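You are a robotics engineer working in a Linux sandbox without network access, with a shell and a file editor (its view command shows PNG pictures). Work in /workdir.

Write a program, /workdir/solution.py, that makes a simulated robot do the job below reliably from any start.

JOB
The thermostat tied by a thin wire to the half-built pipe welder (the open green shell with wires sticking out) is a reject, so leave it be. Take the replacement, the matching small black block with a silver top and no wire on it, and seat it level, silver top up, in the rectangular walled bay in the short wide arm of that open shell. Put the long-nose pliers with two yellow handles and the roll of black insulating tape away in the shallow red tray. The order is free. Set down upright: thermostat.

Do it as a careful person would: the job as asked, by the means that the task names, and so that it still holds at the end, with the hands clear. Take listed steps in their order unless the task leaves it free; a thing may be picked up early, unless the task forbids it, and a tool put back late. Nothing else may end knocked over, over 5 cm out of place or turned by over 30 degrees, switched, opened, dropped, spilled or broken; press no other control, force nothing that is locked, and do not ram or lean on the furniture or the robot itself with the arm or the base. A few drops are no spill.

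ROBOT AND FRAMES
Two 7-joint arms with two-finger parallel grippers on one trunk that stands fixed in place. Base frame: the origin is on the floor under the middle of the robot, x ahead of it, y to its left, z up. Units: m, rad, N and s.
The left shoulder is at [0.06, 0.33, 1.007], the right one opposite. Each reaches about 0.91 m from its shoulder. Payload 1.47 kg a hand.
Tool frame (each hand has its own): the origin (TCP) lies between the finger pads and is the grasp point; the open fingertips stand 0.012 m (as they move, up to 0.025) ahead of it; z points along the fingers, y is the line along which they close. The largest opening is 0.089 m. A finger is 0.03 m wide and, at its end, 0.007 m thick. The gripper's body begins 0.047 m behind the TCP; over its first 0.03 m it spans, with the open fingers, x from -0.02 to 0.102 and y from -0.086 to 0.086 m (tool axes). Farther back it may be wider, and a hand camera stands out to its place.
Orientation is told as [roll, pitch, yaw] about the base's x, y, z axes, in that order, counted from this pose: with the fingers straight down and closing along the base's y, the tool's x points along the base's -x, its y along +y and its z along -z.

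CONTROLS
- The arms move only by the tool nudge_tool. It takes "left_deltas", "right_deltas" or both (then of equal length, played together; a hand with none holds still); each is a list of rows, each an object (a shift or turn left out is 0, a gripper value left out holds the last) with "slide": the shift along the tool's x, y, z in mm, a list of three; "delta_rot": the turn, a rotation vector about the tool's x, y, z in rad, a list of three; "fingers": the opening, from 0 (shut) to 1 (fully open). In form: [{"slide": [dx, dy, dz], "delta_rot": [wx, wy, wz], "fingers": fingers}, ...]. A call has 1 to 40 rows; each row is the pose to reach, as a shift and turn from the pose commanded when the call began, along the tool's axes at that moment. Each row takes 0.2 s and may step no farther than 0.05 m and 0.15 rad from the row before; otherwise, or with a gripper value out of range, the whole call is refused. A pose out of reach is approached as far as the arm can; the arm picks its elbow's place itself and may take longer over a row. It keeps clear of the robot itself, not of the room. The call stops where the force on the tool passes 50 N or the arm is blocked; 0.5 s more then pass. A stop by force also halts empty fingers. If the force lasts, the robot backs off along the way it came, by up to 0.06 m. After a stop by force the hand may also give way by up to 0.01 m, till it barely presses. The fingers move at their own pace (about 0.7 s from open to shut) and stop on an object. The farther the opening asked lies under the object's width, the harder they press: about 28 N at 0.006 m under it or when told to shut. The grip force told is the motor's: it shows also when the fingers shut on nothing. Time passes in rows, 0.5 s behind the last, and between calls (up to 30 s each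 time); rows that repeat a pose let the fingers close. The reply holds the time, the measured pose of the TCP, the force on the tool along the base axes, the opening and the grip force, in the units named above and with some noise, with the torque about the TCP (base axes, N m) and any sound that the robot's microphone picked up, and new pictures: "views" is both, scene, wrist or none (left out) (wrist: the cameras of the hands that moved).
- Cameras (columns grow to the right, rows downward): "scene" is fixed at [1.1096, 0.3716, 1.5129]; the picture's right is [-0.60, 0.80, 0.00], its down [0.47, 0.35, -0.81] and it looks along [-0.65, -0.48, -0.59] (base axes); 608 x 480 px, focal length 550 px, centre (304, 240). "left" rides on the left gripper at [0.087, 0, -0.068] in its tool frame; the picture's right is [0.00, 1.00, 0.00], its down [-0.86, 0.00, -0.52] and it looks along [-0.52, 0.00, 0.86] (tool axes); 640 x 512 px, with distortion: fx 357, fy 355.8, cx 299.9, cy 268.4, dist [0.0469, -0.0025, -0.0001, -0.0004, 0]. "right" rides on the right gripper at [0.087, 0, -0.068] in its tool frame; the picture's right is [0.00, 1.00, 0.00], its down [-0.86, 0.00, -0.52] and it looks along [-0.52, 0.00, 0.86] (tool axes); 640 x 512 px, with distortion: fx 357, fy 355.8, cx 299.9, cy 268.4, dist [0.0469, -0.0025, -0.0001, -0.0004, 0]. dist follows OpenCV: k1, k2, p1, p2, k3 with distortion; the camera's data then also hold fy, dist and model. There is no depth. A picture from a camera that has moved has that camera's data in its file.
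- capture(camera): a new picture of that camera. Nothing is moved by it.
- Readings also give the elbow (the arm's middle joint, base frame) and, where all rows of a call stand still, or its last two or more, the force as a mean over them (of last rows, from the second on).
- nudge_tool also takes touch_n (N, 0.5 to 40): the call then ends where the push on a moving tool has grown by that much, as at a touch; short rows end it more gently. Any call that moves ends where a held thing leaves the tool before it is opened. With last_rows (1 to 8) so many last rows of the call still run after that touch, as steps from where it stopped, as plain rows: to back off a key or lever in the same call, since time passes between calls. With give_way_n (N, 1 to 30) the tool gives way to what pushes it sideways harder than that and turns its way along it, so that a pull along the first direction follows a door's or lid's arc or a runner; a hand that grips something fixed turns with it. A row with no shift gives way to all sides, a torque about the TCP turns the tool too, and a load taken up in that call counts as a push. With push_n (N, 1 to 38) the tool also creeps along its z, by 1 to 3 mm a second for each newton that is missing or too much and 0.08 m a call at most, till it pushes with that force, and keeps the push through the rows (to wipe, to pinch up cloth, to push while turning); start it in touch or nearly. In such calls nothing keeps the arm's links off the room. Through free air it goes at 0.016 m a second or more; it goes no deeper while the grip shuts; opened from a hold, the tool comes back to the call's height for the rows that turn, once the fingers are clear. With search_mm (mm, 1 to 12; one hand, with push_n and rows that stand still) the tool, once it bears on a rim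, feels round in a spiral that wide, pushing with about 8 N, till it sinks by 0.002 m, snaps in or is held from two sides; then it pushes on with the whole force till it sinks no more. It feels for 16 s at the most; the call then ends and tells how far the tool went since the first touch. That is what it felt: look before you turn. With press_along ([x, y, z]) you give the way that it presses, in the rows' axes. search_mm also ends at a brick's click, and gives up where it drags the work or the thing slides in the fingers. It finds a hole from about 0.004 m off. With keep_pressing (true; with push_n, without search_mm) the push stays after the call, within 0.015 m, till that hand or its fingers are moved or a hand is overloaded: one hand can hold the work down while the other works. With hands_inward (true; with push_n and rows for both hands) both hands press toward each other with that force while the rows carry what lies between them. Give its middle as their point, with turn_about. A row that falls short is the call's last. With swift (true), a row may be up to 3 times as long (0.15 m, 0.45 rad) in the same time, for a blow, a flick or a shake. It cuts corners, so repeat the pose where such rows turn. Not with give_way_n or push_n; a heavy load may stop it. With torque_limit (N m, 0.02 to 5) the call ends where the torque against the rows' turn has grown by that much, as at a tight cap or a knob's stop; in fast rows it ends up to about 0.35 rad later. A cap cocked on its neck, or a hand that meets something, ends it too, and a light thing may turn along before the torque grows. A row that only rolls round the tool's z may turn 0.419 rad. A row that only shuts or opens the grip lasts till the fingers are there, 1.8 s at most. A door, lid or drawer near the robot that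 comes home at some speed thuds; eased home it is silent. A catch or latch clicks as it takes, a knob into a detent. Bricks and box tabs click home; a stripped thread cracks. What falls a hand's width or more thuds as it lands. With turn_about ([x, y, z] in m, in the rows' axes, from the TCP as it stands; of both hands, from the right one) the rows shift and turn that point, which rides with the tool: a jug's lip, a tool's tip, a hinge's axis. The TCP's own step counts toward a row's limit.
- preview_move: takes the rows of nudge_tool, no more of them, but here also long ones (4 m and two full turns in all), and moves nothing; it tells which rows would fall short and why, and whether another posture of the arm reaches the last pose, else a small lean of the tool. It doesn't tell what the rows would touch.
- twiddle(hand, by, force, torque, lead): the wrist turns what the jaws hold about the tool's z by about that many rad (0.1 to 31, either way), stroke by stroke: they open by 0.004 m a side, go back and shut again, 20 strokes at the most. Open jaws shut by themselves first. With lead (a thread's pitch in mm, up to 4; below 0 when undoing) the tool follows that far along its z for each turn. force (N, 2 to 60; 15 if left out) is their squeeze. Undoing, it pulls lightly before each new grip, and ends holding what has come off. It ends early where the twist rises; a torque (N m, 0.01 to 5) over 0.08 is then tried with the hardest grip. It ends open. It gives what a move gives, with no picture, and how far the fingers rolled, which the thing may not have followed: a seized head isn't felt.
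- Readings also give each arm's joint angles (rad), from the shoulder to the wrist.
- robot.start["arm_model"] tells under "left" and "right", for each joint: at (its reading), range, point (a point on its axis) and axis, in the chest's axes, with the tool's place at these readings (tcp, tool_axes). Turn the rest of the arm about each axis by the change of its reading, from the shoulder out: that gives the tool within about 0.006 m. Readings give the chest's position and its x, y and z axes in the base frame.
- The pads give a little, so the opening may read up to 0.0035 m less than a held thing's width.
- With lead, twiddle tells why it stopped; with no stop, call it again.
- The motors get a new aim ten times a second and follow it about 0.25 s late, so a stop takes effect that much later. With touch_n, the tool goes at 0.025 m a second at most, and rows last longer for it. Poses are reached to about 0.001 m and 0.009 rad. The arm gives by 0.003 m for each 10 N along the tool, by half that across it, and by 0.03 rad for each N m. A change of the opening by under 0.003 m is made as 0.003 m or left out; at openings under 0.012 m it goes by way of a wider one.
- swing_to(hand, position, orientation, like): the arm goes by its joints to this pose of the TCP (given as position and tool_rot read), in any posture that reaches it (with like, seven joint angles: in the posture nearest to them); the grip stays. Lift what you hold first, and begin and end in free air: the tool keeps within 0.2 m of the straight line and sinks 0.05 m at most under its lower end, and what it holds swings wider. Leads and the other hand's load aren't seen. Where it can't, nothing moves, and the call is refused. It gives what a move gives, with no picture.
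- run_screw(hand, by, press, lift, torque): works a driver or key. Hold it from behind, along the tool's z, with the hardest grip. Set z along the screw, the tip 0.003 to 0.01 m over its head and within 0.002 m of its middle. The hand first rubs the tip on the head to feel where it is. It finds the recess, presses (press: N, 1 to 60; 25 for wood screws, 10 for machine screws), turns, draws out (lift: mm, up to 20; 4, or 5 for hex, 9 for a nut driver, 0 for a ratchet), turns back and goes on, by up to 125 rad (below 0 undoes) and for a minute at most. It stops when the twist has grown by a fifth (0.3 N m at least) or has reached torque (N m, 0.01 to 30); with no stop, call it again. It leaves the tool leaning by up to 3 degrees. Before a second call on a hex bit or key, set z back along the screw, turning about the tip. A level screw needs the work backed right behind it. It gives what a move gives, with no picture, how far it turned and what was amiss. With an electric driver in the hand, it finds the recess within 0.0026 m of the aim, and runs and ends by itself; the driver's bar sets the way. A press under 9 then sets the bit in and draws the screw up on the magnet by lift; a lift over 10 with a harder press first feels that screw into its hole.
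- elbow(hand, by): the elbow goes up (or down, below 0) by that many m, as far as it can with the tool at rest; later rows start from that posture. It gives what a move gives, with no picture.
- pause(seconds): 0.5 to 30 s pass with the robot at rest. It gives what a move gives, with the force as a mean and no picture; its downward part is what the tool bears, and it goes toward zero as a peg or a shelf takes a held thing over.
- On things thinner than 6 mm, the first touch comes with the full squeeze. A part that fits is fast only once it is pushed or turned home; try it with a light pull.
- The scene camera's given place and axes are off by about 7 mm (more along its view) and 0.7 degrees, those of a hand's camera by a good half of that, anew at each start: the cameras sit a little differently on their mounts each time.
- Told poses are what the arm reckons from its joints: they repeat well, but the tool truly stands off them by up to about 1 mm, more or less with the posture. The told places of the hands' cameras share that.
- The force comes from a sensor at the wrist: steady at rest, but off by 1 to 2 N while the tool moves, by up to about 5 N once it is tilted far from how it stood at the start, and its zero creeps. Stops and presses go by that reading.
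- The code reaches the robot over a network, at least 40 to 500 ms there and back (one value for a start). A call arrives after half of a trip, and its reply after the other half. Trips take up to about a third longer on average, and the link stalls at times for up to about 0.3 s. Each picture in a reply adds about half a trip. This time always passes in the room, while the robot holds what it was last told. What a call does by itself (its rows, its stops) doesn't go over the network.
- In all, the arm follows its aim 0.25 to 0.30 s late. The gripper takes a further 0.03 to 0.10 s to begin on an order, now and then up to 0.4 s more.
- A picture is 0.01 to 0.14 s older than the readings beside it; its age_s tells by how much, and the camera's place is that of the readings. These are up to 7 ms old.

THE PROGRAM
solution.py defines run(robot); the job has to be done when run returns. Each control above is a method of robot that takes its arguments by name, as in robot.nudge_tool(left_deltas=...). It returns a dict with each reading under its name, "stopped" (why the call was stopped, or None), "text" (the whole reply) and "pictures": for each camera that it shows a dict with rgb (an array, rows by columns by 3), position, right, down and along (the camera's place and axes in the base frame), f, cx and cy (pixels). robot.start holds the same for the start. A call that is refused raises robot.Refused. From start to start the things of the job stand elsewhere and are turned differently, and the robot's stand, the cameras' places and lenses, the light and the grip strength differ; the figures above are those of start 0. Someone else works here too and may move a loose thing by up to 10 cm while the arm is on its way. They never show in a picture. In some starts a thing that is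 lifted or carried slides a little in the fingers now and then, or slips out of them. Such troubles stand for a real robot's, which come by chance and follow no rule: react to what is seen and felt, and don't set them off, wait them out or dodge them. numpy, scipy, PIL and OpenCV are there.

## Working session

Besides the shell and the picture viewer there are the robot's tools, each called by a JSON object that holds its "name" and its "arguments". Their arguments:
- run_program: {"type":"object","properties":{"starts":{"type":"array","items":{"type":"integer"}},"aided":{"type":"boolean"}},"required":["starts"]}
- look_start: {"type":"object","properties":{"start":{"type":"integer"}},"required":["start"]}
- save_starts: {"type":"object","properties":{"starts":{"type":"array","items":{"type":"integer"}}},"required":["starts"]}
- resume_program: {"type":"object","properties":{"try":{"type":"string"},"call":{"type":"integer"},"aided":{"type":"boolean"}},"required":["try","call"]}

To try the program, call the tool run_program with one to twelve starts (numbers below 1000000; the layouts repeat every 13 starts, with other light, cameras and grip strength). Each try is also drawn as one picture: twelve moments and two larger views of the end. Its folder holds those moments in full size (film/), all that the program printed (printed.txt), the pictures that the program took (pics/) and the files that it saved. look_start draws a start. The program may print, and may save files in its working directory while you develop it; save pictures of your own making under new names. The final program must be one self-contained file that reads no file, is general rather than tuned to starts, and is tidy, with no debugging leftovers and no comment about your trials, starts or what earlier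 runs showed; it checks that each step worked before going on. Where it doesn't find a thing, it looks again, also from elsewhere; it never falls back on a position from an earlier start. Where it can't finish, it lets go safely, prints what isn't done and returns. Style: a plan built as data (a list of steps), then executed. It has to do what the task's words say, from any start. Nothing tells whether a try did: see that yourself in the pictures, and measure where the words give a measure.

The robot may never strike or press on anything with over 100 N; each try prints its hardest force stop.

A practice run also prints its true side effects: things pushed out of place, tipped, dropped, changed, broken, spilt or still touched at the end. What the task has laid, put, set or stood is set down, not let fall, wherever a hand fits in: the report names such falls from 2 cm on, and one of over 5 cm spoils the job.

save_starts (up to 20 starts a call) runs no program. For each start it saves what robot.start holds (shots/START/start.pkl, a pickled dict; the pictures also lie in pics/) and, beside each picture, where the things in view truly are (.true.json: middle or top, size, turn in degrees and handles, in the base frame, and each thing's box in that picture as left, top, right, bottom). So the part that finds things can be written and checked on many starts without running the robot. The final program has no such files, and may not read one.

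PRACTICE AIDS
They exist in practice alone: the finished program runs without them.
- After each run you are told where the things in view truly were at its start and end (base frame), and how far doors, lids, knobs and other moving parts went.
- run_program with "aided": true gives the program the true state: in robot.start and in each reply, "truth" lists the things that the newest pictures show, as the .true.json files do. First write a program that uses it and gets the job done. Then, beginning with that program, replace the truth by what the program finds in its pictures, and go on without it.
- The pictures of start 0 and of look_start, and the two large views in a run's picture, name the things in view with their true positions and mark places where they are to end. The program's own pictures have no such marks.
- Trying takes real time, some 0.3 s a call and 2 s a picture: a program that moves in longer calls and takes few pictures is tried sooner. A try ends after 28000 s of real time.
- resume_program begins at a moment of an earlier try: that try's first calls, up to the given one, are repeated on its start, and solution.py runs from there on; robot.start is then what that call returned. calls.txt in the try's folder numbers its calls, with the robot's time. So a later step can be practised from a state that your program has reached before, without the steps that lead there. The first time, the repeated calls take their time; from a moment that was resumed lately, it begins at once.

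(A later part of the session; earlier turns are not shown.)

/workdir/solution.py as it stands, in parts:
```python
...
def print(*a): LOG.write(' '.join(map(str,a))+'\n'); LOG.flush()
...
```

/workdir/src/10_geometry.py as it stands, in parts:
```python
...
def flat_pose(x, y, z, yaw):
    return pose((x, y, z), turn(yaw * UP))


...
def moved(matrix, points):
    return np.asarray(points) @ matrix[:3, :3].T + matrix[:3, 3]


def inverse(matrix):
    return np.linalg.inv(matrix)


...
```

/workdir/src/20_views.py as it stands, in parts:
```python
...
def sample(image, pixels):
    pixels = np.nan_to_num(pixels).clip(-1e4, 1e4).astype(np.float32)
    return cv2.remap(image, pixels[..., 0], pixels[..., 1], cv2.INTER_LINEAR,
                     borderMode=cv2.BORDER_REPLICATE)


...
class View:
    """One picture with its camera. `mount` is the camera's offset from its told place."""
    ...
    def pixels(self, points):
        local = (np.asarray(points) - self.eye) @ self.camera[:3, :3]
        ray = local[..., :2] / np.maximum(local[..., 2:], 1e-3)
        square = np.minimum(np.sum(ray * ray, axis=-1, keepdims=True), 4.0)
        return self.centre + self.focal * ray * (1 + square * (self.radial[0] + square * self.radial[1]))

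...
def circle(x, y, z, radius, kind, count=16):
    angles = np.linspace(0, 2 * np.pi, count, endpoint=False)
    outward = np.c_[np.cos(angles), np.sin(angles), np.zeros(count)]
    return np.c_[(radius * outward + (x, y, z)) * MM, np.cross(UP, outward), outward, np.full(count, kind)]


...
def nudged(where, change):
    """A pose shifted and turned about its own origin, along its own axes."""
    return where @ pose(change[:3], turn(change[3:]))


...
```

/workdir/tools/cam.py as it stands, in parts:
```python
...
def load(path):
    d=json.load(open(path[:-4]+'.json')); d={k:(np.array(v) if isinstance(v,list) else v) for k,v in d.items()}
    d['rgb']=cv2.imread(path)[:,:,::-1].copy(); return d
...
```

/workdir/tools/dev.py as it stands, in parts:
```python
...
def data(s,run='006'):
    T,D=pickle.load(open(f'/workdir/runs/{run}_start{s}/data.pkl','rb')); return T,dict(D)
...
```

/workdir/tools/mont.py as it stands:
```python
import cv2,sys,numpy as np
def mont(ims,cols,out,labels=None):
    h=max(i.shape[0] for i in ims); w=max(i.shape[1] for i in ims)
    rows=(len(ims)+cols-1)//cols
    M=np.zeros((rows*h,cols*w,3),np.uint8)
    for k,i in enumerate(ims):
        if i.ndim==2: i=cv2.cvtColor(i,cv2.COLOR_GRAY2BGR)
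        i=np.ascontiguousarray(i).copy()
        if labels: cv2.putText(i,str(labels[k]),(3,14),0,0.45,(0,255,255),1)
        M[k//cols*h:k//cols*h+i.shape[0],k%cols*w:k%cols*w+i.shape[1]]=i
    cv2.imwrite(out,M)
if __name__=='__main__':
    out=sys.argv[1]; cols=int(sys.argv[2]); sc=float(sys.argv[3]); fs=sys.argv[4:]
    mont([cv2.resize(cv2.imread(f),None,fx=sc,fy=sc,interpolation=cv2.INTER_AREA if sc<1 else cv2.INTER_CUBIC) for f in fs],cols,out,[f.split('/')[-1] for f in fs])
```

```bash
cd /workdir; cat tools/dev.py tools/motion.py tools/fing.py tools/cam.py; cat solution.py
```

```text
import sys,glob,pickle,json,numpy as np,cv2
sys.path.insert(0,'/workdir/tools')
from mont import mont
np.set_printoptions(precision=2,suppress=True,linewidth=170)
for f in sorted(glob.glob('/workdir/src/*.py')): exec(compile(open(f).read(),f,'exec'))
def data(s,run='006'):
    T,D=pickle.load(open(f'/workdir/runs/{run}_start{s}/data.pkl','rb')); return T,dict(D)
def shot(s): return pickle.load(open(f'/workdir/shots/{s}/start.pkl','rb'))
def draw(view,outline,where,sc=3,pad=25,gamma=1.0,size=None,color=(255,0,255)):
    px=view.pixels(moved(where,outline[:,:3])); lo=px.min(0)-pad; hi=px.max(0)+pad
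    if size: c=(lo+hi)/2; lo=c-np.array(size)/2/sc; hi=c+np.array(size)/2/sc
    M=np.array([[sc,0,-lo[0]*sc],[0,sc,-lo[1]*sc]],float)
    im=cv2.warpAffine((255*(view.rgb[:,:,::-1]/255)**gamma).astype(np.uint8),M,tuple(np.round((hi-lo)*sc).astype(int).tolist()),flags=cv2.INTER_CUBIC)
    for u in (px-lo)*sc: cv2.circle(im,(int(u[0]*8),int(u[1]*8)),8,color,-1,cv2.LINE_AA,3)
    return im
def vec(M): return np.r_[M[:3,3]*1000,Rotation.from_matrix(M[:3,:3]).as_rotvec()*1000]
import numpy as np
from scipy.spatial.transform import Rotation as Rot
R0 = np.diag([-1.0, 1.0, -1.0])
SH={'left':np.array([0.06,0.33,1.007]),'right':np.array([0.06,-0.33,1.007])}
def rot_of(rpy): return Rot.from_euler('xyz', rpy).as_matrix() @ R0
def rpy_of(R): return Rot.from_matrix(R @ R0.T).as_euler('xyz')
def Rz(a): return Rot.from_rotvec([0,0,a]).as_matrix()
def tool_R(yaw,lean=0.0,toward=0.0):
    return Rot.from_rotvec(lean*np.array([np.sin(toward),-np.cos(toward),0])).as_matrix()@Rz(yaw)@R0
def split(R):
    z=R[:,2]; ax=np.cross([0,0,-1.],z); n=np.linalg.norm(ax)
    t=ax/n*np.arctan2(n,-z[2]) if n>1e-9 else np.zeros(3)
    Y=Rot.from_rotvec(-t).as_matrix()@R@R0.T
    return np.arctan2(Y[1,0],Y[0,0]),t
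class Arm:
    def __init__(s, robot, side):
        s.robot, s.side = robot, side; s.take(robot.start); s.sg=1 if side=='left' else -1
    def take(s, r):
        s.r=r
        s.p=np.array(r[s.side+'_position']); s.R=rot_of(r[s.side+'_tool_rot']); s.q=np.array(r[s.side+'_joint angles'])
        s.w=r[s.side+'_gripper_width']; s.F=np.array(r[s.side+'_wrist_force'])
    def az(s,p): d=p-SH[s.side]; return np.arctan2(d[1],d[0])
    def rows(s,p,R,step=0.04,turn=0.13,grip=None):
        p=np.array(p,float); y0,t0=split(s.R); y1,t1=split(R)
        ref=s.az(s.p)+s.sg*(s.q[6]+np.pi); y0+=2*np.pi*np.round((ref-y0)/2/np.pi)
        ref=s.az(p)+s.sg*np.pi; y1+=2*np.pi*np.round((ref-y1)/2/np.pi)
        n=int(min(38,max(1,np.ceil(np.linalg.norm(p-s.p)/step),np.ceil(np.hypot(y1-y0,np.linalg.norm(t1-t0))/turn))))
        rows=[]
        for k in range(1,n+1):
            f=k/n; Rk=Rot.from_rotvec(t0+(t1-t0)*f).as_matrix()@Rz(y0+(y1-y0)*f)@R0
            rows.append({'slide':(s.R.T@(p-s.p)*1000*f).tolist(),'delta_rot':Rot.from_matrix(s.R.T@Rk).as_rotvec().tolist()})
        if grip is not None: rows[0]['fingers']=grip
        return rows
    def go(s,p,R=None,step=0.04,grip=None,**kw):
        R=s.R if R is None else R
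        rows=s.rows(p,R,step,grip=grip)
        if 'views' in kw: rows+=[rows[-1]]
        r=s.robot.nudge_tool(**{s.side+'_deltas':rows},**kw)
        s.take(r); 
        print(s.side[0],r['time'],np.round(p,4),'err',np.round((s.p-p)*1000,1),round(Rot.from_matrix(R.T@s.R).magnitude(),3),(r['stopped'] or '')[:60],'F',s.F,'w',s.w,'q',np.round(s.q,2))
        return r
    def grip(s,g,**k):
        s.take(s.robot.nudge_tool(**{s.side+'_deltas':[{'fingers':g}]},**k)); print('grip',g,s.w,s.r[s.side+'_gripper_force'],s.p,s.F); return s.r
    def look(s,target,dist,R,ang=0.0,**k):
        a=np.radians(31.2)-ang
        p=np.array(target)-R@(np.array([0.087,0,-0.068])+dist*np.array([-np.sin(a),0,np.cos(a)]))
        return s.go(p,R,views='wrist',**k)
from dev import *
from scipy.sparse import lil_matrix
def fo(w,g,wn=None):
    wn=w if wn is None else wn
    t=fingertip(w)*1000; h=w*500; out=[]
    xa,za,yb,zb,xc,yc,xd,yd,xe,ye,ze=g
    for s in (1,-1):
        out+=[line((xa,s*(h+3),t+za),(xa,s*(h+5.51),t+za),(0,0,1),RISE,0.35),
              line((10,s*(h+yb),t+zb),(-10.1,s*(h+yb),t+zb),(0,-s,0),RISE),
              line((xc,s*(h+yc),t-6),(xc,s*(h+yc),t-28.1),(0,-s,0),RISE),
              line((xd,s*(h+yd),t-3),(xd,s*(h+yd),t-11.1),(0,s,0),RISE,1.0),
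              line((xe,s*(h+ye),t-13),(xe,s*(h+ye),t-30),(0,s,0),RISE)]
        if wn<0.05: out+=[line((xe,s*(h+9),t+ze),(xe,s*(h+10.51),t+ze),(0,0,1),RISE,0.35)]
    return np.vstack(out)
g0=np.array([14.5,-1.5,0,-1,-15,0,14.5,6.3,8,12.5,-9])
if __name__=='__main__':
    obs=[]
    for s in range(1,13):
        T,D=data(s)
        for tag,r in D.items():
            for c,p in r['pictures'].items():
                if c=='scene' or tag in('shell','reject','thermostat_hover'): continue
                obs.append(((s,c),View(p),r[c+'_gripper_width']))
    for s in [0]+list(range(13,20)):
        r=shot(s)
        for c in ('left','right'): obs.append(((s,c),View(r['pictures'][c]),r[c+'_gripper_width']))
    keys=sorted({o[0] for o in obs}); K={k:i for i,k in enumerate(keys)}
    M=np.zeros((len(keys),6)); done=set()
    for k,v,w in obs:
        v.img=v.channel('grey'); v.rgb=None
        if k in done: continue
        done.add(k); o=fo(w,g0)
        P=shift_grid(v.tool,(0.009,)*3,0.0012); st=P[outline_score(v,blur(v.img,1.5),o,P,15).argmax()]
        p,sup=fit_outline(v,v.img,o,st,[.005]*3+[.008]*3,(6,4,3),5,prior=v.tool)
        M[K[k]]=vec(inverse(v.tool)@p)
    g=g0.astype(float); dw=np.zeros(len(obs))
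    for reach in (6,4,3,2):
        tg=[]
        for i,(k,v,w) in enumerate(obs):
            o=fo(w+dw[i]*MM,g,w); px,t,n=project_outline(v,o,nudged(v.tool,M[K[k]]*MM))
            off,st=find_edges(v.img,px,t,n,o[:,9].astype(int),reach,2.0)
            u=(st>10)&(sample(v.frame,px[None])[0]>.99); tg.append((u,(px+off[:,None]*n)[u],n[u]))
        ng=len(g); nm=M.size
        def un(x): return x[:ng],x[ng:ng+nm].reshape(-1,6),x[ng+nm:]
        def res(x):
            g,M,dw=un(x); out=[]
            for i,(k,v,w) in enumerate(obs):
                u,t,n=tg[i]; out.append(np.sum((v.pixels(moved(nudged(v.tool,M[K[k]]*MM),fo(w+dw[i]*MM,g,w)[u,:3]))-t)*n,1))
            m=np.concatenate(out); res.m=m; sf=max(.4,reach/5)
            return np.r_[0.5*np.sign(m)*sf*np.sqrt(np.log1p((m/sf)**2)),(g-g0)/2,(M/np.r_[[2.3]*3,[4.]*3]).ravel(),dw/0.3]
        x=np.r_[g,M.ravel(),dw]; N=len(res(x)); S=lil_matrix((N,len(x))); r0=0
        for i,(k,v,w) in enumerate(obs):
            n=tg[i][0].sum(); S[r0:r0+n,:ng]=1; S[r0:r0+n,ng+6*K[k]:ng+6*K[k]+6]=1; S[r0:r0+n,ng+nm+i]=1; r0+=n
        for j in range(len(x)): S[r0+j,j]=1
        x=least_squares(res,x,jac_sparsity=S,max_nfev=12).x; g,M,dw=un(x); res(x)
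        print(reach,g,'med',np.median(np.abs(res.m)),'mean',M.mean(0),'sd',M.std(0),'dw',dw.std())
    ws=np.array([o[2] for o in obs])
    for lo,hi in((0,.04),(.04,.07),(.07,.085),(.085,.1)): print(lo,dw[(ws>lo)&(ws<=hi)].mean())
    pickle.dump((g,dict(zip(keys,M))),open('/workdir/view/fing.pkl','wb'))
    print(M[:8])
import cv2,json,numpy as np
def load(path):
    d=json.load(open(path[:-4]+'.json')); d={k:(np.array(v) if isinstance(v,list) else v) for k,v in d.items()}
    d['rgb']=cv2.imread(path)[:,:,::-1].copy(); return d
def proj(p,X):
    X=np.asarray(X,float); D=X-p['position']
    z=D@p['along']; x=D@p['right']/z; y=D@p['down']/z
    if 'dist' in p:
        k1,k2,p1,p2,k3=p['dist']; r=x*x+y*y; g=1+r*(k1+r*(k2+r*k3))
        x,y=x*g+2*p1*x*y+p2*(r+2*x*x),y*g+p1*(r+2*y*y)+2*p2*x*y
    return np.stack([p['f']*x+p['cx'],p.get('fy',p['f'])*y+p['cy']],-1)
def crop(p,X,half=110,sc=3):
    u,v=proj(p,X); M=np.array([[sc,0,-(u-half)*sc],[0,sc,-(v-half)*sc]],float)
    return cv2.warpAffine(p['rgb'][:,:,::-1],M,(2*half*sc,2*half*sc),flags=cv2.INTER_CUBIC)
def ortho(p,c,yaw,z,half=(0.06,0.06),res=0.0002):
    a=np.arange(-half[0],half[0],res); b=np.arange(-half[1],half[1],res)
    A,B=np.meshgrid(a,b,indexing='ij'); cs,sn=np.cos(yaw),np.sin(yaw)
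    X=np.stack([c[0]+A*cs-B*sn,c[1]+A*sn+B*cs,np.full(A.shape,z)],-1)
    uv=proj(p,X).astype(np.float32)
    return cv2.remap(p['rgb'][:,:,::-1],uv[...,0],uv[...,1],cv2.INTER_CUBIC)
def grid(im,half,res,step=10):
    im=im.copy()
    for k in range(-200,201,step):
        r=int(round((k*0.001+half[0])/res)); c=int(round((k*0.001+half[1])/res))
        cv2.line(im,(0,r),(8,r),(0,255,255),1); cv2.line(im,(c,0),(c,8),(0,255,255),1)
        cv2.putText(im,str(k),(10,r+4),0,0.35,(0,255,255),1); cv2.putText(im,str(k),(c-8,20),0,0.35,(0,255,255),1)
        for j in range(-200,201,step):
            cv2.circle(im,(int(round((j*0.001+half[1])/res)),r),1,(255,255,0),-1)
    return im
import sys; sys.path.insert(0,'/workdir/tools')
import numpy as np, pickle, json
exec(open('/workdir/tools/motion.py').read())
LOG=open('log.txt','w')
def print(*a): LOG.write(' '.join(map(str,a))+'\n'); LOG.flush()
def stretch(side,p,R):
    d=SH[side]-(p-0.247*R[:,2]); ax=d@R[:,2]
    return np.hypot(ax,np.sqrt(d@d-ax*ax)-0.076)
def run(robot):
    T={t['name']:t for t in robot.start['truth']}
    L=Arm(robot,'left'); A=Arm(robot,'right')
    D=[]
    def keep(tag,r):
        for t in r['truth']: T[t['name']]=t
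        D.append((tag,{k:v for k,v in r.items() if k!='text'}))
    keep('start',robot.start)
    def look(H,tag,target,dist,dh=0.0,leans=(0.26,0.4,0.55,0.7,0.85),**k):
        target=np.array(target); h=H.az(target)+dh*H.sg
        for t in leans:
            R=tool_R(h+np.pi,t,h); a=np.radians(17)
            p=target-R@(np.array([0.087,0,-0.068])+dist*np.array([-np.sin(a),0,np.cos(a)]))
            if stretch(H.side,p,R)<0.63: break
        else: return
        keep(tag,H.go(p,R,views='wrist',**k))
    look(A,'surveyR',[0.72,-0.28,0.8],0.42,leans=(0.45,0.55),grip=0.4)
    look(L,'surveyL',[0.66,0.10,0.8],0.42,leans=(0.45,0.55),grip=0.4)
    A.go([0.40,-0.45,1.08],tool_R(-3.0))
    bay=np.array(T['thermostat bay of the half-built welder']['top']); th=np.array(T['spare thermostat']['centre'])
    look(L,'shell',bay+[0,0,0.015],0.2,-0.6)
    keep('shell_hover',L.go(bay+[0,0,0.10],tool_R(np.radians(107)),views='wrist'))
    look(L,'reject',bay+[0.095,0.05,0.015],0.18)
    look(L,'thermostat',th,0.18,-0.5)
    keep('thermostat_hover',L.go(th+[0,0,0.06],tool_R(np.radians(T['spare thermostat']['yaw']%180+(0 if T['spare thermostat']['yaw']%180>45 else 180))),views='wrist',grip=0.5))
    L.go(th+[-0.03,0.03,0.15]);L.go([0.40,0.45,1.08],tool_R(3.0))
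    look(A,'pliers',T['long-nose pliers']['centre'],0.24,-0.4,grip=0.7)
    look(A,'tray',T['thermostat tray']['centre'],0.27)
    look(A,'tape',T['insulating tape']['centre'],0.22,grip=0.9)
    pickle.dump((T,D),open('data.pkl','wb'))
```

```bash
cd /workdir; cat > tools/v1.py <<'E'
from dev import *
s=int(sys.argv[1]); T,D=data(s)
ims=[];lab=[]
for tag in ('surveyR','surveyL','shell','shell_hover','thermostat','thermostat_hover','pliers','tray','tape'):
    if tag in D:
        for c,p in D[tag]['pictures'].items(): ims.append(p['rgb'][:,:,::-1]); lab.append(tag)
mont(ims,3,'view/a.png',lab)
for k,v in T.items(): print(k,{a:b for a,b in v.items() if a not in('name','box')})
E
python3 tools/v1.py 1; cat tools/mont.py
```

```text
spare thermostat {'centre': [0.586, -0.013, 0.815], 'size': [0.031, 0.023, 0.03], 'yaw': 55.0, 'tilt': 0, 'foot_top_z': [0.8, 0.83]}
thermostat bay of the half-built welder {'top': [0.582, 0.229, 0.802], 'size': [0.037, 0.026], 'yaw': -73.0}
long-nose pliers {'centre': [0.642, -0.078, 0.805], 'size': [0.168, 0.034, 0.012], 'yaw': -178.0, 'tilt': 0, 'foot_top_z': [0.799, 0.811]}
thermostat tray {'centre': [0.8, -0.188, 0.818], 'size': [0.13, 0.17, 0.03], 'yaw': -1.0, 'tilt': 2, 'foot_top_z': [0.8, 0.836]}
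insulating tape {'centre': [0.721, -0.316, 0.813], 'size': [0.062, 0.062, 0.019], 'yaw': 125.0, 'tilt': 6, 'foot_top_z': [0.799, 0.827]}
long-nose pliers moving arm {'centre': [0.615, -0.1, 0.805], 'moves': 'turns', 'axis': [0.0, 0.0, 1.0], 'pivot': [0.668, -0.085, 0.8], 'now': 0.0, 'shut_open': [0.0, -14.0]}
cord brown core {'centre': [0.611, 0.207, 0.822], 'corners': [[0.656, 0.166, 0.813], [0.591, 0.257, 0.823], [0.582, 0.226, 0.816], [0.656, 0.166, 0.813]], 'top_z': 0.83}
short red lamp lead {'centre': [0.615, 0.247, 0.826], 'corners': [[0.64, 0.243, 0.836], [0.603, 0.259, 0.827], [0.6, 0.245, 0.823], [0.619, 0.231, 0.812]], 'top_z': 0.836}
half-built pipe welder {'centre': [0.589, 0.222, 0.82], 'size': [0.256, 0.105, 0.04], 'yaw': -73.0, 'tilt': 0, 'foot_top_z': [0.8, 0.84]}
short lead sleeve {'centre': [0.619, 0.255, 0.829], 'size': [0.02, 0.006, 0.006], 'yaw': -23.0, 'tilt': 39, 'foot_top_z': [0.823, 0.836]}
rubber band {'centre': [0.591, 0.295, 0.822], 'corners': [[0.619, 0.299, 0.819], [0.619, 0.301, 0.831], [0.566, 0.293, 0.83], [0.569, 0.287, 0.812]], 'top_z': 0.838}
finished welder flex {'centre': [0.703, -0.347, 0.806], 'corners': [[0.905, -0.262, 0.811], [0.747, -0.238, 0.811], [0.564, -0.408, 0.803], [0.615, -0.505, 0.803]], 'top_z': 0.823}
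long red lamp lead {'centre': [0.652, 0.216, 0.825], 'corners': [[0.697, 0.197, 0.821], [0.608, 0.227, 0.812], [0.608, 0.227, 0.812], [0.697, 0.197, 0.821]], 'top_z': 0.829}
cord blue core {'centre': [0.659, 0.197, 0.823], 'corners': [[0.688, 0.204, 0.825], [0.658, 0.216, 0.824], [0.65, 0.185, 0.824], [0.655, 0.166, 0.811]], 'top_z': 0.825}
bubble wrap {'centre': [0.588, 0.322, 0.82], 'corners': [[0.63, 0.283, 0.826], [0.596, 0.37, 0.814], [0.549, 0.356, 0.82], [0.576, 0.273, 0.836]], 'top_z': 0.84, 'own_corners': [[0.592, 0.369, 0.817], [0.612, 0.295, 0.827], [0.63, 0.283, 0.826], [0.6, 0.365, 0.809]], 'lies_open': 0.44}
splice sleeve {'centre': [0.668, 0.213, 0.827], 'size': [0.017, 0.008, 0.008], 'yaw': -23.0, 'tilt': 4, 'foot_top_z': [0.822, 0.831]}
black lamp link {'centre': [0.605, 0.231, 0.813], 'corners': [[0.619, 0.23, 0.813], [0.593, 0.232, 0.807], [0.593, 0.232, 0.807], [0.619, 0.23, 0.813]], 'top_z': 0.816}
thermostat capillary {'centre': [0.653, 0.263, 0.823], 'corners': [[0.705, 0.27, 0.814], [0.705, 0.27, 0.814], [0.605, 0.264, 0.831], [0.605, 0.264, 0.831]], 'top_z': 0.832}
wide sleeve {'centre': [0.774, 0.027, 0.801], 'size': [0.027, 0.008, 0.002], 'yaw': -40.0, 'tilt': 0, 'foot_top_z': [0.8, 0.802]}
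cord grommet {'centre': [0.666, 0.106, 0.808], 'size': [0.127, 0.02, 0.023], 'yaw': -76.0, 'tilt': 7, 'foot_top_z': [0.79, 0.827]}
case screw {'centre': [0.724, 0.141, 0.803], 'size': [0.007, 0.007, 0.014], 'yaw': 75.0, 'tilt': 72, 'foot_top_z': [0.798, 0.809]}
half-built welder flex {'centre': [0.791, -0.021, 0.804], 'corners': [[0.879, -0.064, 0.803], [0.873, 0.09, 0.808], [0.679, 0.044, 0.811], [0.706, -0.041, 0.804]], 'top_z': 0.812}
finished welder plug {'centre': [0.933, -0.259, 0.809], 'size': [0.016, 0.024, 0.056], 'yaw': 176.0, 'tilt': 86, 'foot_top_z': [0.799, 0.819]}
long brass bolt {'centre': [0.917, -0.046, 0.802], 'size': [0.048, 0.006, 0.006], 'yaw': -24.0, 'tilt': 2, 'foot_top_z': [0.799, 0.806]}
finished pipe welder {'centre': [0.896, -0.39, 0.823], 'size': [0.278, 0.104, 0.042], 'yaw': 180.0, 'tilt': 0, 'foot_top_z': [0.802, 0.844]}
steel test plate {'centre': [0.91, -0.398, 0.801], 'size': [0.155, 0.28, 0.002], 'yaw': -90.0, 'tilt': 0, 'foot_top_z': [0.8, 0.802]}
wrapped heating plate {'centre': [0.595, 0.504, 0.811], 'size': [0.07, 0.037, 0.018], 'yaw': 118.0, 'tilt': 2, 'foot_top_z': [0.801, 0.822]}
taped sheet of dot stickers {'centre': [0.537, 0.41, 0.768], 'corners': [[0.548, 0.39, 0.788], [0.548, 0.43, 0.788], [0.527, 0.43, 0.748], [0.527, 0.39, 0.748]], 'top_z': 0.788, 'own_corners': [[0.527, 0.43, 0.748], [0.527, 0.39, 0.748], [0.548, 0.39, 0.788], [0.548, 0.43, 0.788]], 'lies_open': 0.53}
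steel stand foot {'centre': [0.622, 0.423, 0.809], 'size': [0.032, 0.028, 0.017], 'yaw': -63.0, 'tilt': 0, 'foot_top_z': [0.8, 0.817]}
import cv2,sys,numpy as np
def mont(ims,cols,out,labels=None):
    h=max(i.shape[0] for i in ims); w=max(i.shape[1] for i in ims)
    rows=(len(ims)+cols-1)//cols
    M=np.zeros((rows*h,cols*w,3),np.uint8)
    for k,i in enumerate(ims):
        if i.ndim==2: i=cv2.cvtColor(i,cv2.COLOR_GRAY2BGR)
        i=np.ascontiguousarray(i).copy()
        if labels: cv2.putText(i,str(labels[k]),(3,14),0,0.45,(0,255,255),1)
        M[k//cols*h:k//cols*h+i.shape[0],k%cols*w:k%cols*w+i.shape[1]]=i
    cv2.imwrite(out,M)
if __name__=='__main__':
    out=sys.argv[1]; cols=int(sys.argv[2]); sc=float(sys.argv[3]); fs=sys.argv[4:]
    mont([cv2.resize(cv2.imread(f),None,fx=sc,fy=sc,interpolation=cv2.INTER_AREA if sc<1 else cv2.INTER_CUBIC) for f in fs],cols,out,[f.split('/')[-1] for f in fs])
```

View /workdir/view/a.png

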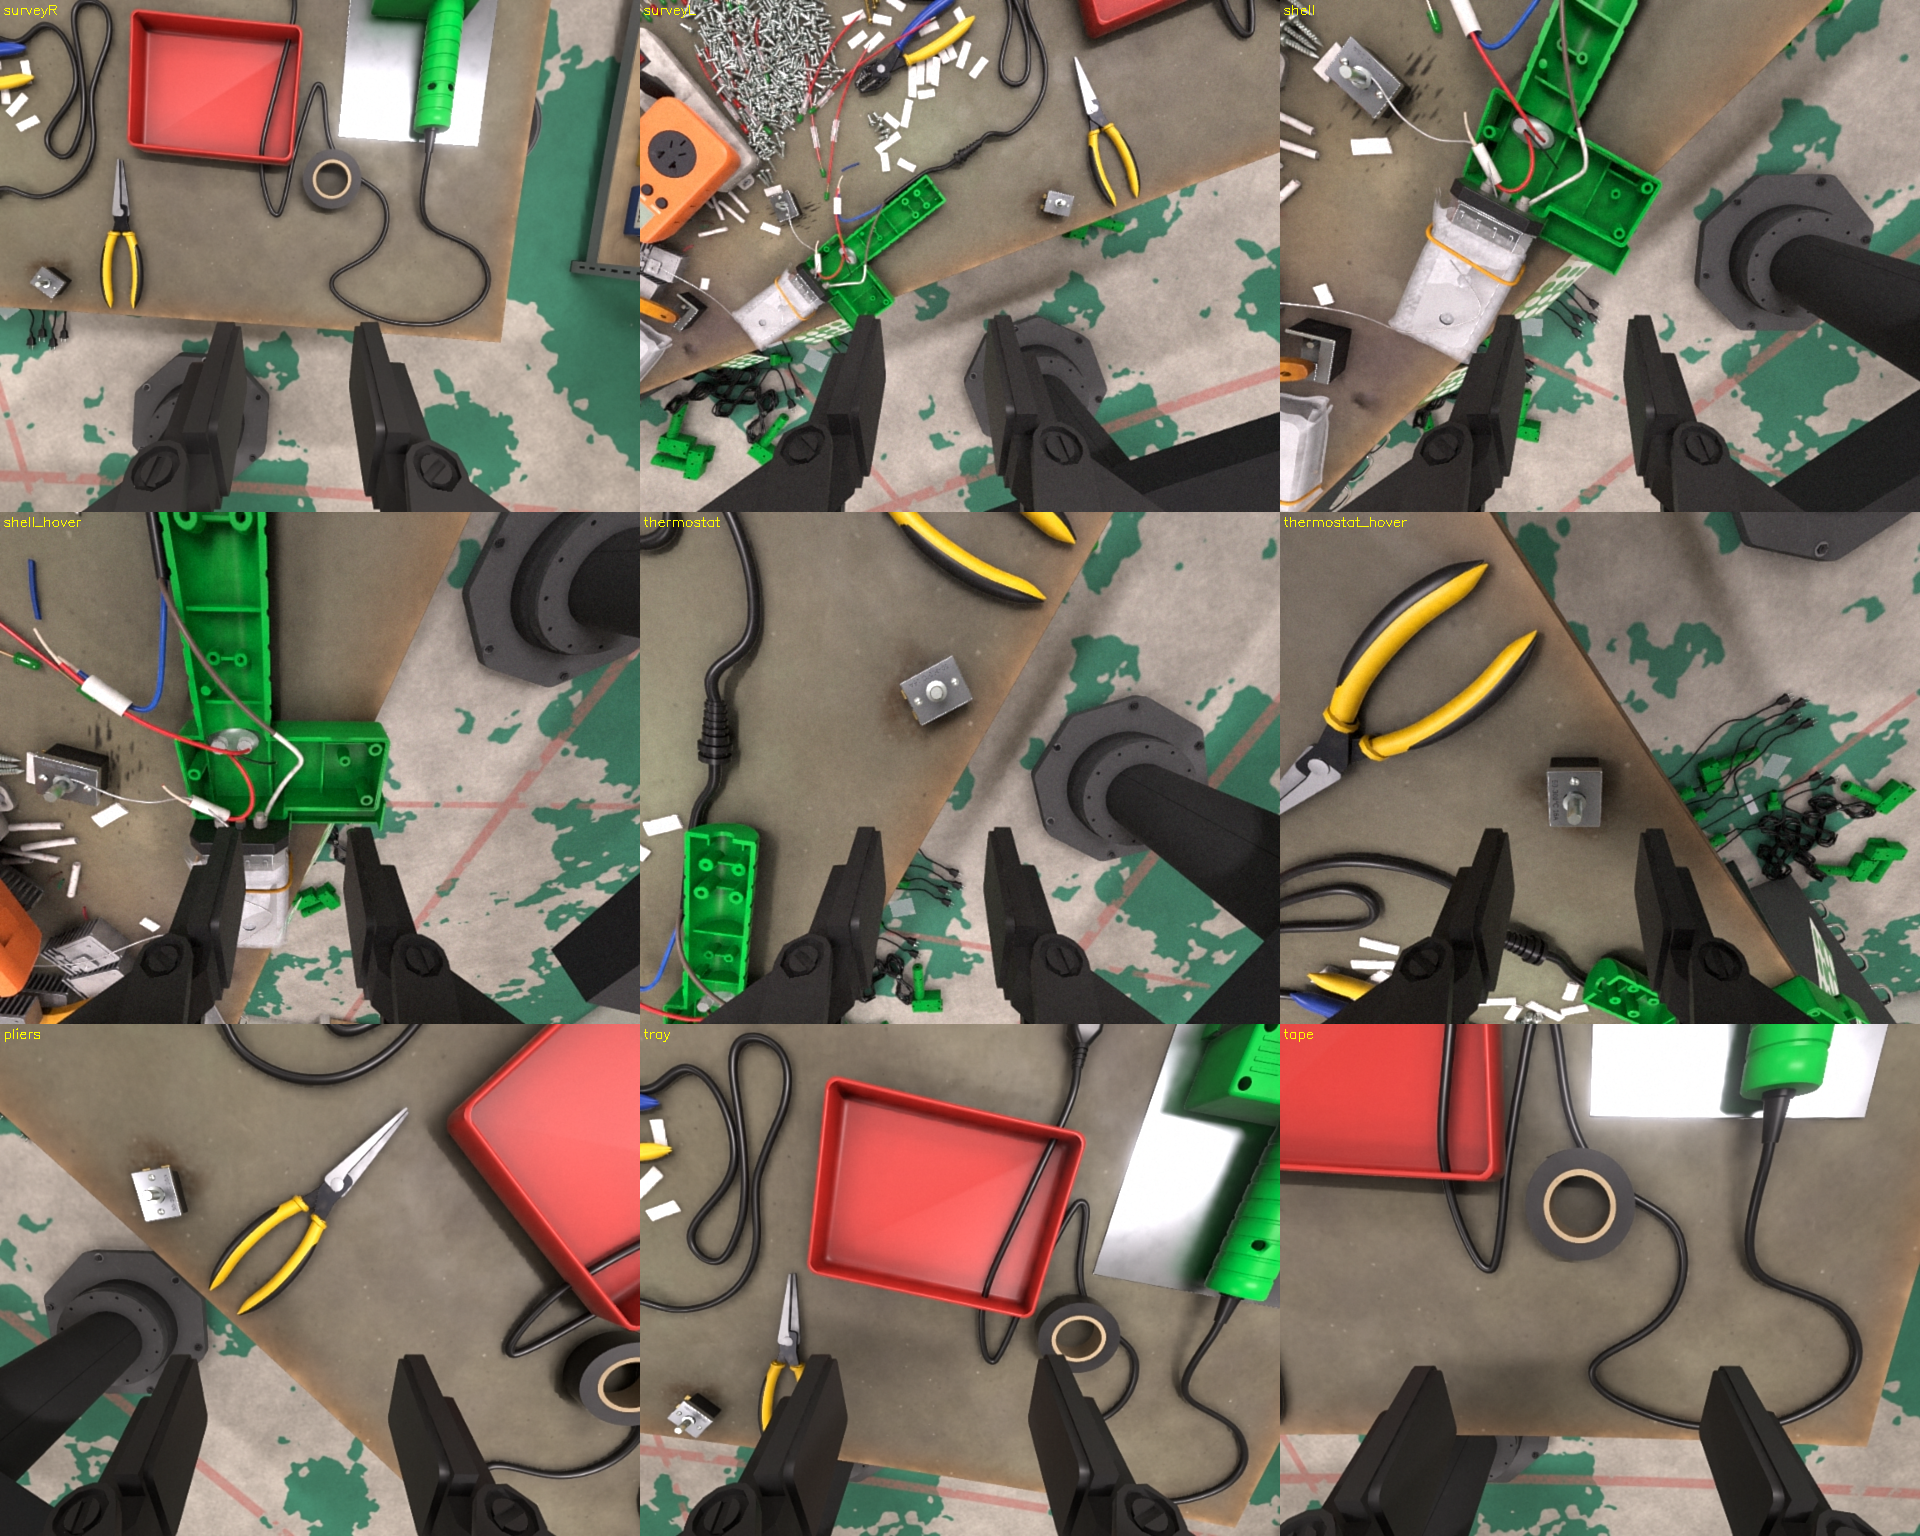

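```bash
cd /workdir; cat >> tools/dev.py <<'E'
_g,_M=pickle.load(open('/workdir/view/fing.pkl','rb'))
def mount_of(M): 
    C=CAMERA_ON_TOOL
    return inverse(C)@inverse(nudged(np.eye(4),np.array(M)*MM))@C
def views(s,tag,D=None,run='006'):
    D=D or data(s,run)[1]; r=D[tag]
    c=[k for k in r['pictures'] if k!='scene'][0]
    return View(r['pictures'][c],mount_of(_M[(s,c)]),r[c+'_gripper_width'])
def truth(r,name):
    for t in r['truth']:
        if t['name']==name: return t
def orth(view,where,z,lo,hi,res=0.2):
    a=np.arange(lo[0],hi[0],res); b=np.arange(lo[1],hi[1],res); A,B=np.meshgrid(a,b)
    return sample(view.rgb,view.pixels(moved(where,np.stack([A,B,np.full(A.shape,z)],-1)*MM)))[::-1,:,::-1]
def ticks(im,lo,hi,res=0.2,step=10,dots=True):
    im=np.ascontiguousarray(im.clip(0,255).astype(np.uint8)); H=im.shape[0]
    for a in range(int(np.ceil(lo[0]/step))*step,int(hi[0]),step):
        c=int(round((a-lo[0])/res)); cv2.putText(im,str(a),(c-8,12),0,0.35,(0,255,255),1)
        for b in range(int(np.ceil(lo[1]/step))*step,int(hi[1]),step):
            r=H-1-int(round((b-lo[1])/res)); cv2.putText(im,str(b),(0,r+4),0,0.35,(0,255,255),1)
            if dots: cv2.circle(im,(c,r),1,(255,0,255),-1)
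    return im
E
cat > tools/v2.py <<'E'
from dev import *
lo,hi=(-50,-45),(65,35)
ims=[];lab=[]
V={}
for s in range(1,12):
    T,D=data(s)
    t=T['thermostat bay of the half-built welder']
    for tag in('shell','shell_hover'):
        V.setdefault(tag,[]).append((views(s,tag,D),flat_pose(t['top'][0],t['top'][1],0.8,np.radians(17))))
for z in(10.5,22):
  for tag in V:
    m=np.mean([orth(v,w,z,lo,hi,0.125) for v,w in V[tag]],0)
    ims.append(ticks(255*(m/255)**0.7,lo,hi,0.125)); lab.append(f'      {tag} {z}')
mont(ims,2,'view/a.png',lab)
E
python3 tools/v2.py
```

```text
(no output)
```

View /workdir/view/a.png

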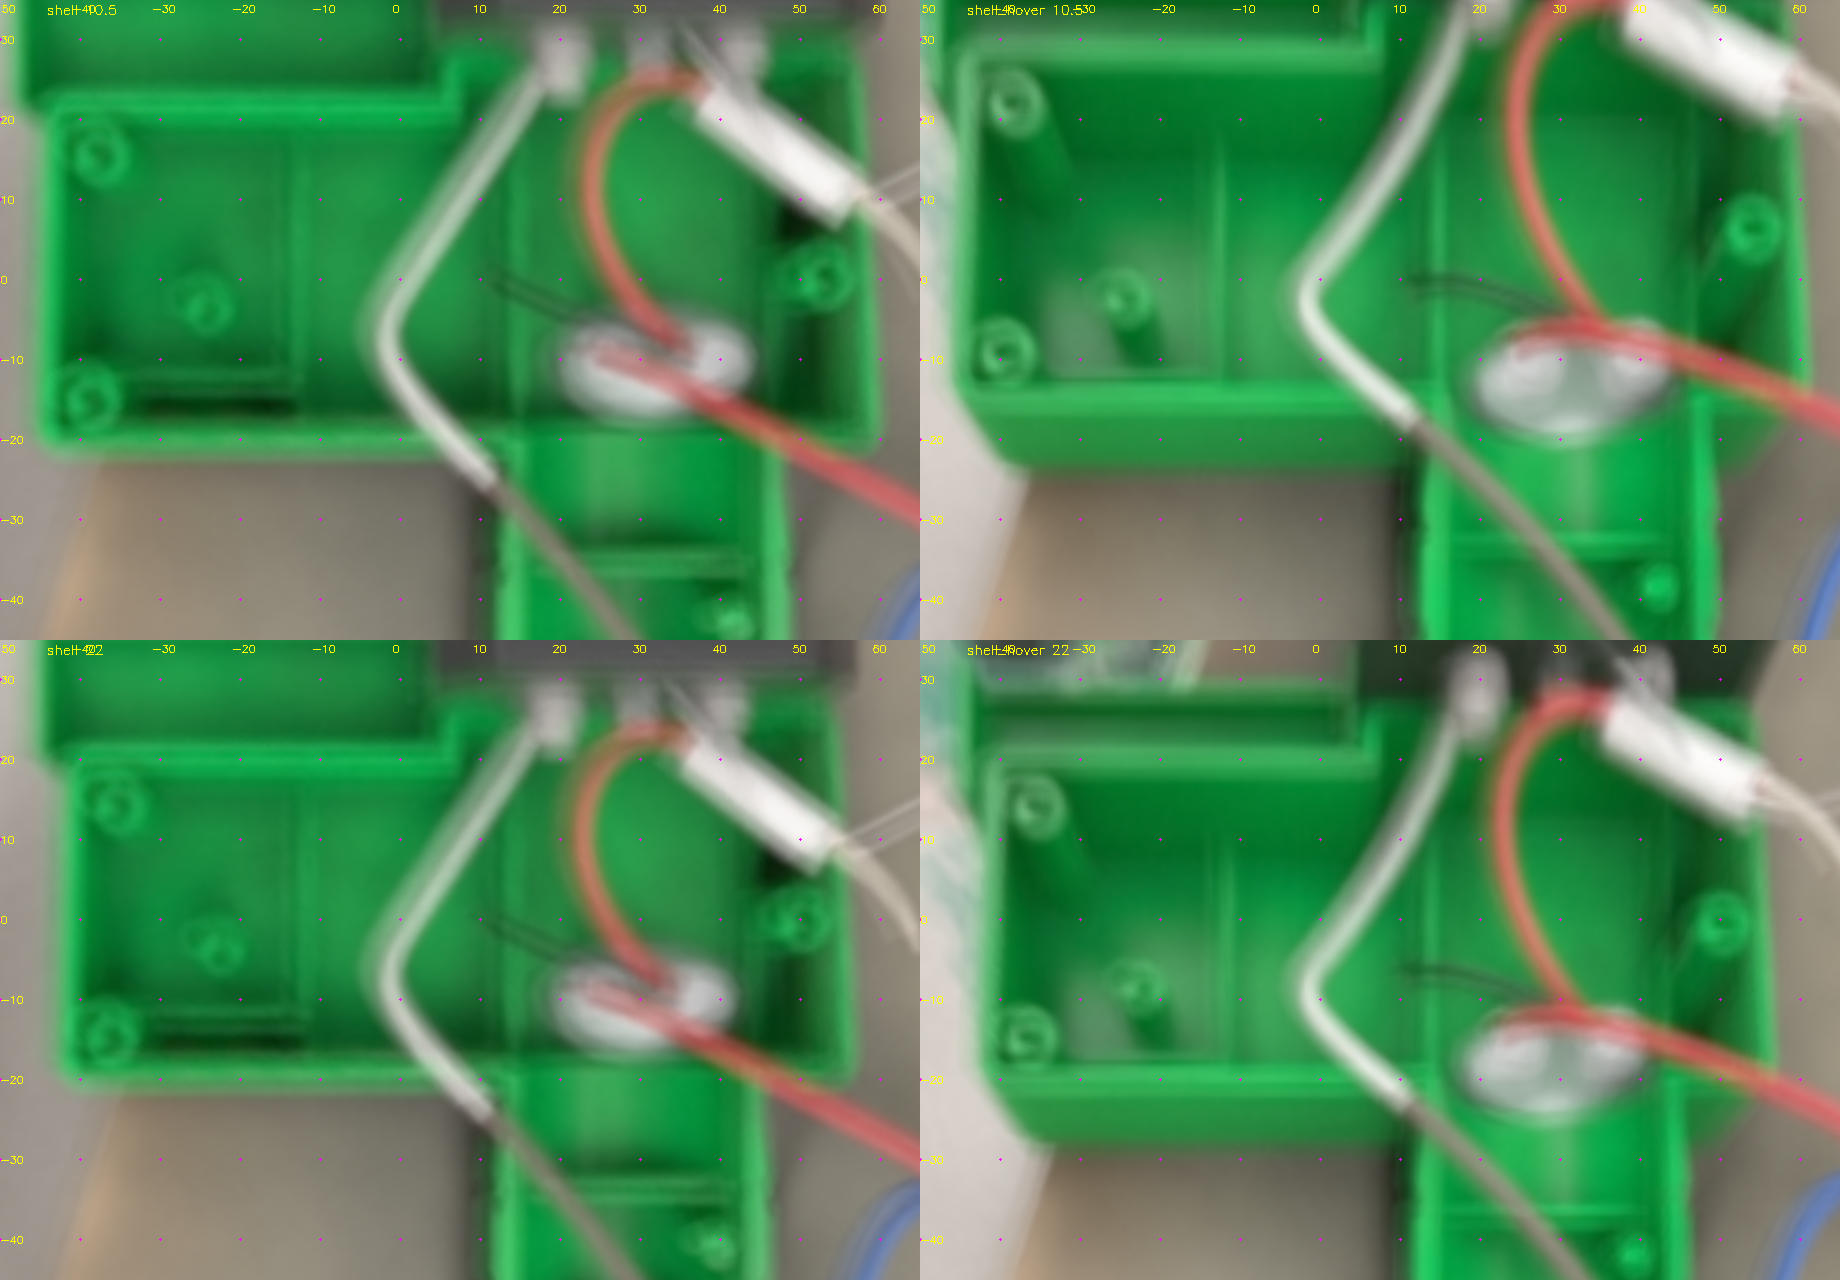

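```bash
cd /workdir; cat > tools/v3.py <<'E'
from dev import *
ims=[];lab=[]
V={}
for s in range(1,13):
    T,D=data(s)
    for tag in('thermostat','thermostat_hover'):
        t=truth(D[tag],'spare thermostat')
        if t and t['centre']==truth(D['thermostat'],'spare thermostat')['centre']: V.setdefault(tag,[]).append((views(s,tag,D),flat_pose(*t['centre'][:2],0.8,np.radians(t['yaw']))))
    t=truth(D['pliers'],'long-nose pliers'); p=truth(D['pliers'],'long-nose pliers moving arm')
    V.setdefault('pliers',[]).append((views(s,'pliers',D),flat_pose(*p['pivot'][:2],0.8,np.radians(t['yaw']+180))))
    if 'tape' in D:
        t=truth(D['tape'],'insulating tape')
        if t['tilt']==0: V.setdefault('tape',[]).append((views(s,'tape',D),flat_pose(*t['centre'][:2],0.8,0)))
    t=truth(D['tray'],'thermostat tray')
    print(s,t)
    if t['tilt']==0: V.setdefault('tray',[]).append((views(s,'tray',D),flat_pose(*t['centre'][:2],0.8,np.radians(t['yaw']))))
for tag,z,lo,hi,res in(('thermostat',17,(-24,-16),(24,16),.08),('thermostat_hover',17,(-24,-16),(24,16),.08),('pliers',7,(-118,-50),(68,50),.3),('tape',19,(-50,-40),(50,40),.2),('tray',30,(-90,-95),(90,95),.4)):
    m=np.mean([orth(v,w,z,lo,hi,res) for v,w in V[tag]],0)
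    ims.append(ticks(255*(m/255)**0.7,lo,hi,res,10 if res<.25 else 20)); lab.append(f'      {tag} {z} n={len(V[tag])}')
mont(ims,3,'view/a.png',lab)
E
python3 tools/v3.py
```

```text
1 {'name': 'thermostat tray', 'centre': [0.8, -0.188, 0.818], 'size': [0.13, 0.17, 0.03], 'yaw': -1.0, 'tilt': 2, 'foot_top_z': [0.8, 0.836]}
2 {'name': 'thermostat tray', 'centre': [0.72, -0.214, 0.816], 'size': [0.13, 0.17, 0.03], 'yaw': -20.0, 'tilt': 1, 'foot_top_z': [0.8, 0.833]}
3 {'name': 'thermostat tray', 'centre': [0.768, -0.172, 0.817], 'size': [0.13, 0.17, 0.03], 'yaw': -91.0, 'tilt': 1, 'foot_top_z': [0.8, 0.833]}
4 {'name': 'thermostat tray', 'centre': [0.818, -0.122, 0.817], 'size': [0.13, 0.17, 0.03], 'yaw': -91.0, 'tilt': 1, 'foot_top_z': [0.8, 0.833]}
5 {'name': 'thermostat tray', 'centre': [0.718, -0.172, 0.817], 'size': [0.13, 0.17, 0.03], 'yaw': -91.0, 'tilt': 1, 'foot_top_z': [0.8, 0.833]}
6 {'name': 'thermostat tray', 'centre': [0.763, -0.188, 0.819], 'size': [0.13, 0.17, 0.03], 'yaw': 2.0, 'tilt': 2, 'foot_top_z': [0.8, 0.838]}
7 {'name': 'thermostat tray', 'centre': [0.768, -0.224, 0.817], 'size': [0.13, 0.17, 0.03], 'yaw': -92.0, 'tilt': 1, 'foot_top_z': [0.8, 0.833]}
8 {'name': 'thermostat tray', 'centre': [0.779, -0.251, 0.819], 'size': [0.13, 0.17, 0.03], 'yaw': -79.0, 'tilt': 4, 'foot_top_z': [0.8, 0.838]}
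9 {'name': 'thermostat tray', 'centre': [0.778, -0.219, 0.82], 'size': [0.13, 0.17, 0.03], 'yaw': -14.0, 'tilt': 3, 'foot_top_z': [0.8, 0.84]}
10 {'name': 'thermostat tray', 'centre': [0.849, -0.18, 0.819], 'size': [0.13, 0.17, 0.03], 'yaw': 104.0, 'tilt': 3, 'foot_top_z': [0.8, 0.838]}
11 {'name': 'thermostat tray', 'centre': [0.819, -0.166, 0.817], 'size': [0.13, 0.17, 0.03], 'yaw': -90.0, 'tilt': 1, 'foot_top_z': [0.8, 0.833]}
12 {'name': 'thermostat tray', 'centre': [0.835, -0.197, 0.821], 'size': [0.13, 0.17, 0.03], 'yaw': 20.0, 'tilt': 4, 'foot_top_z': [0.8, 0.842]}Traceback (most recent call last):
  File "/workdir/tools/v3.py", line 18, in <module>
    m=np.mean([orth(v,w,z,lo,hi,res) for v,w in V[tag]],0)
                                                ~^^^^^
KeyError: 'tray'
```

View /workdir/view/a.png

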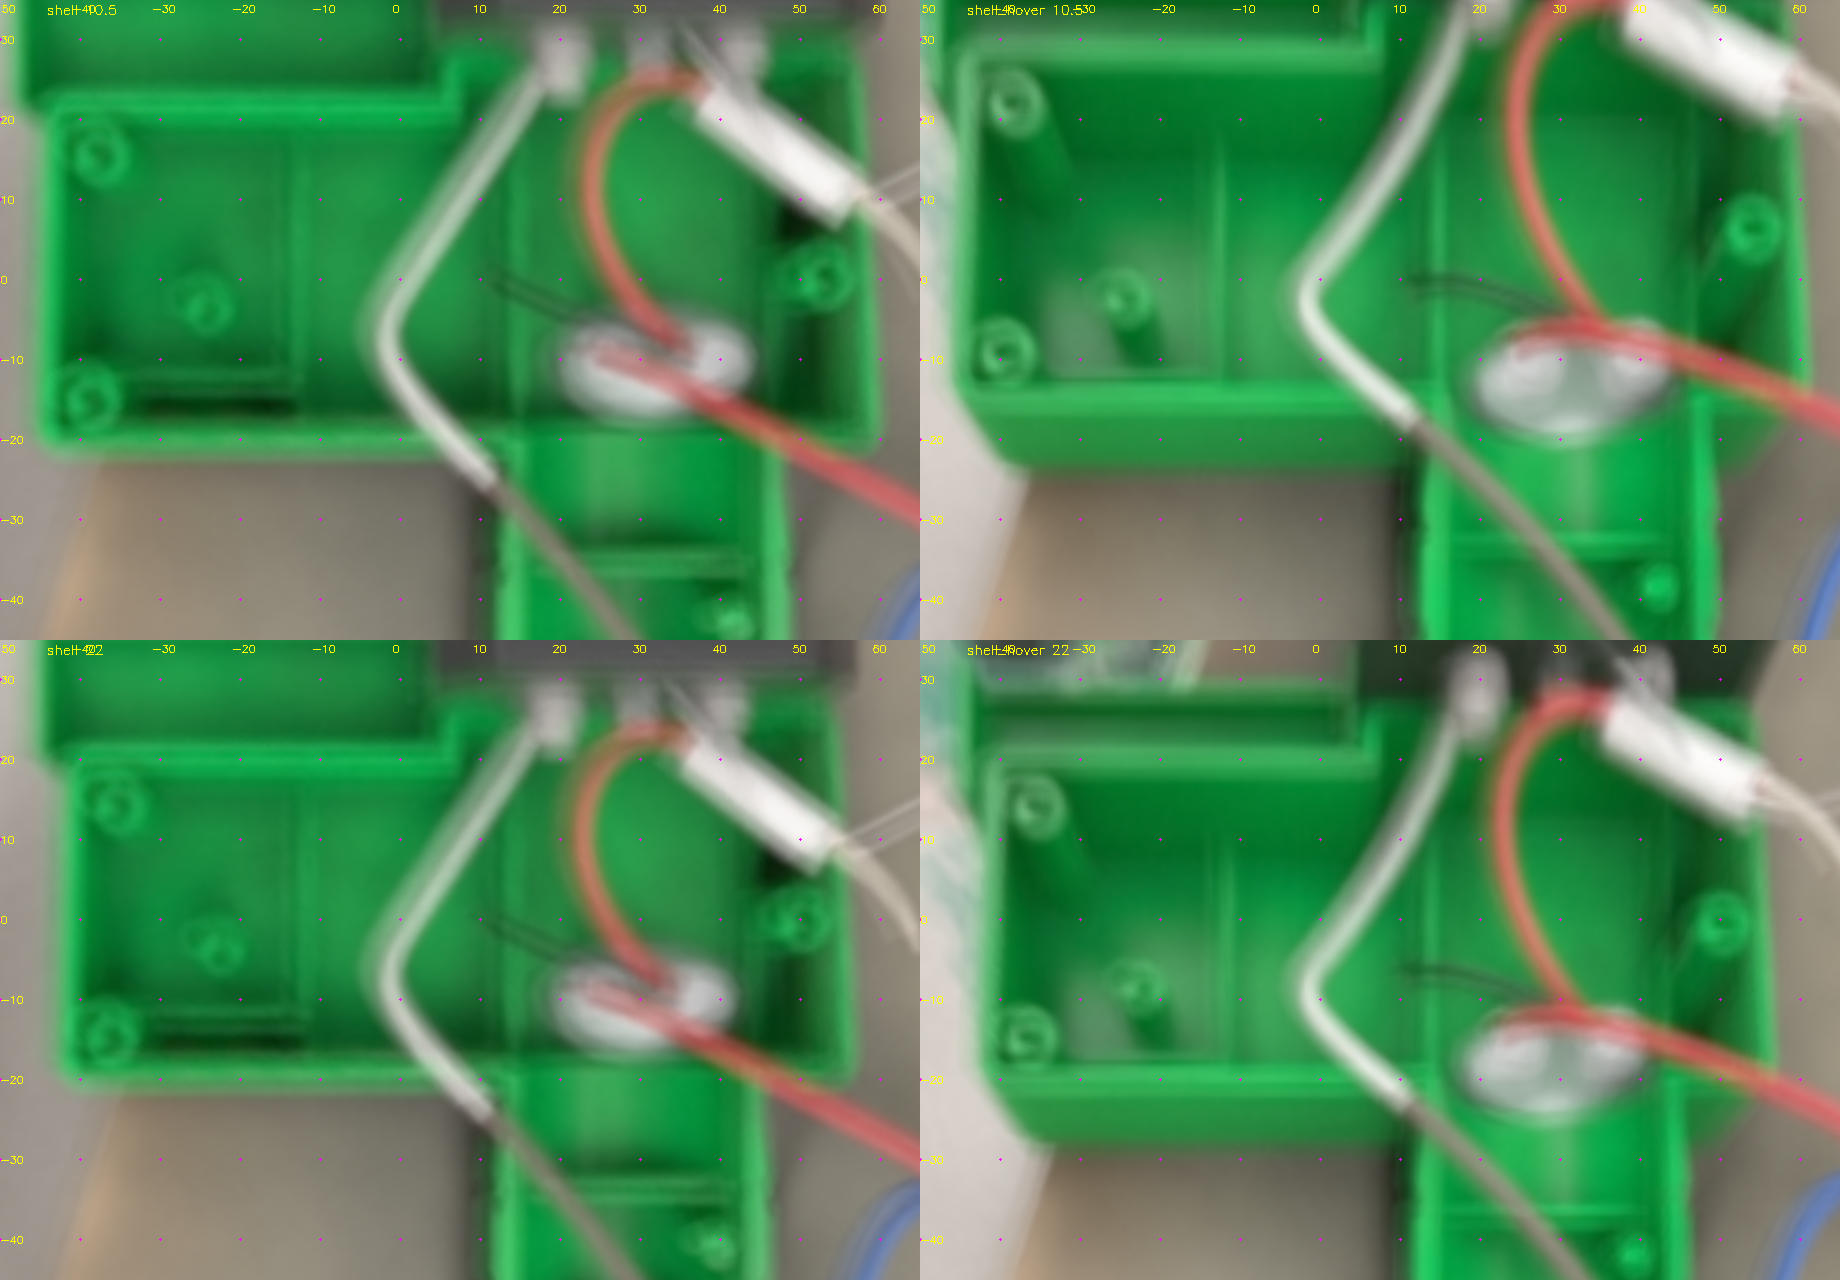

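```bash
cd /workdir; sed -i "s/if t\['tilt'\]==0: V.setdefault('tray'/if t['tilt']<=1: V.setdefault('tray'/; /print(s,t)/d; s/('tray',30,/('tray',31.5,/" tools/v3.py; python3 tools/v3.py
```

```text
(no output)
```

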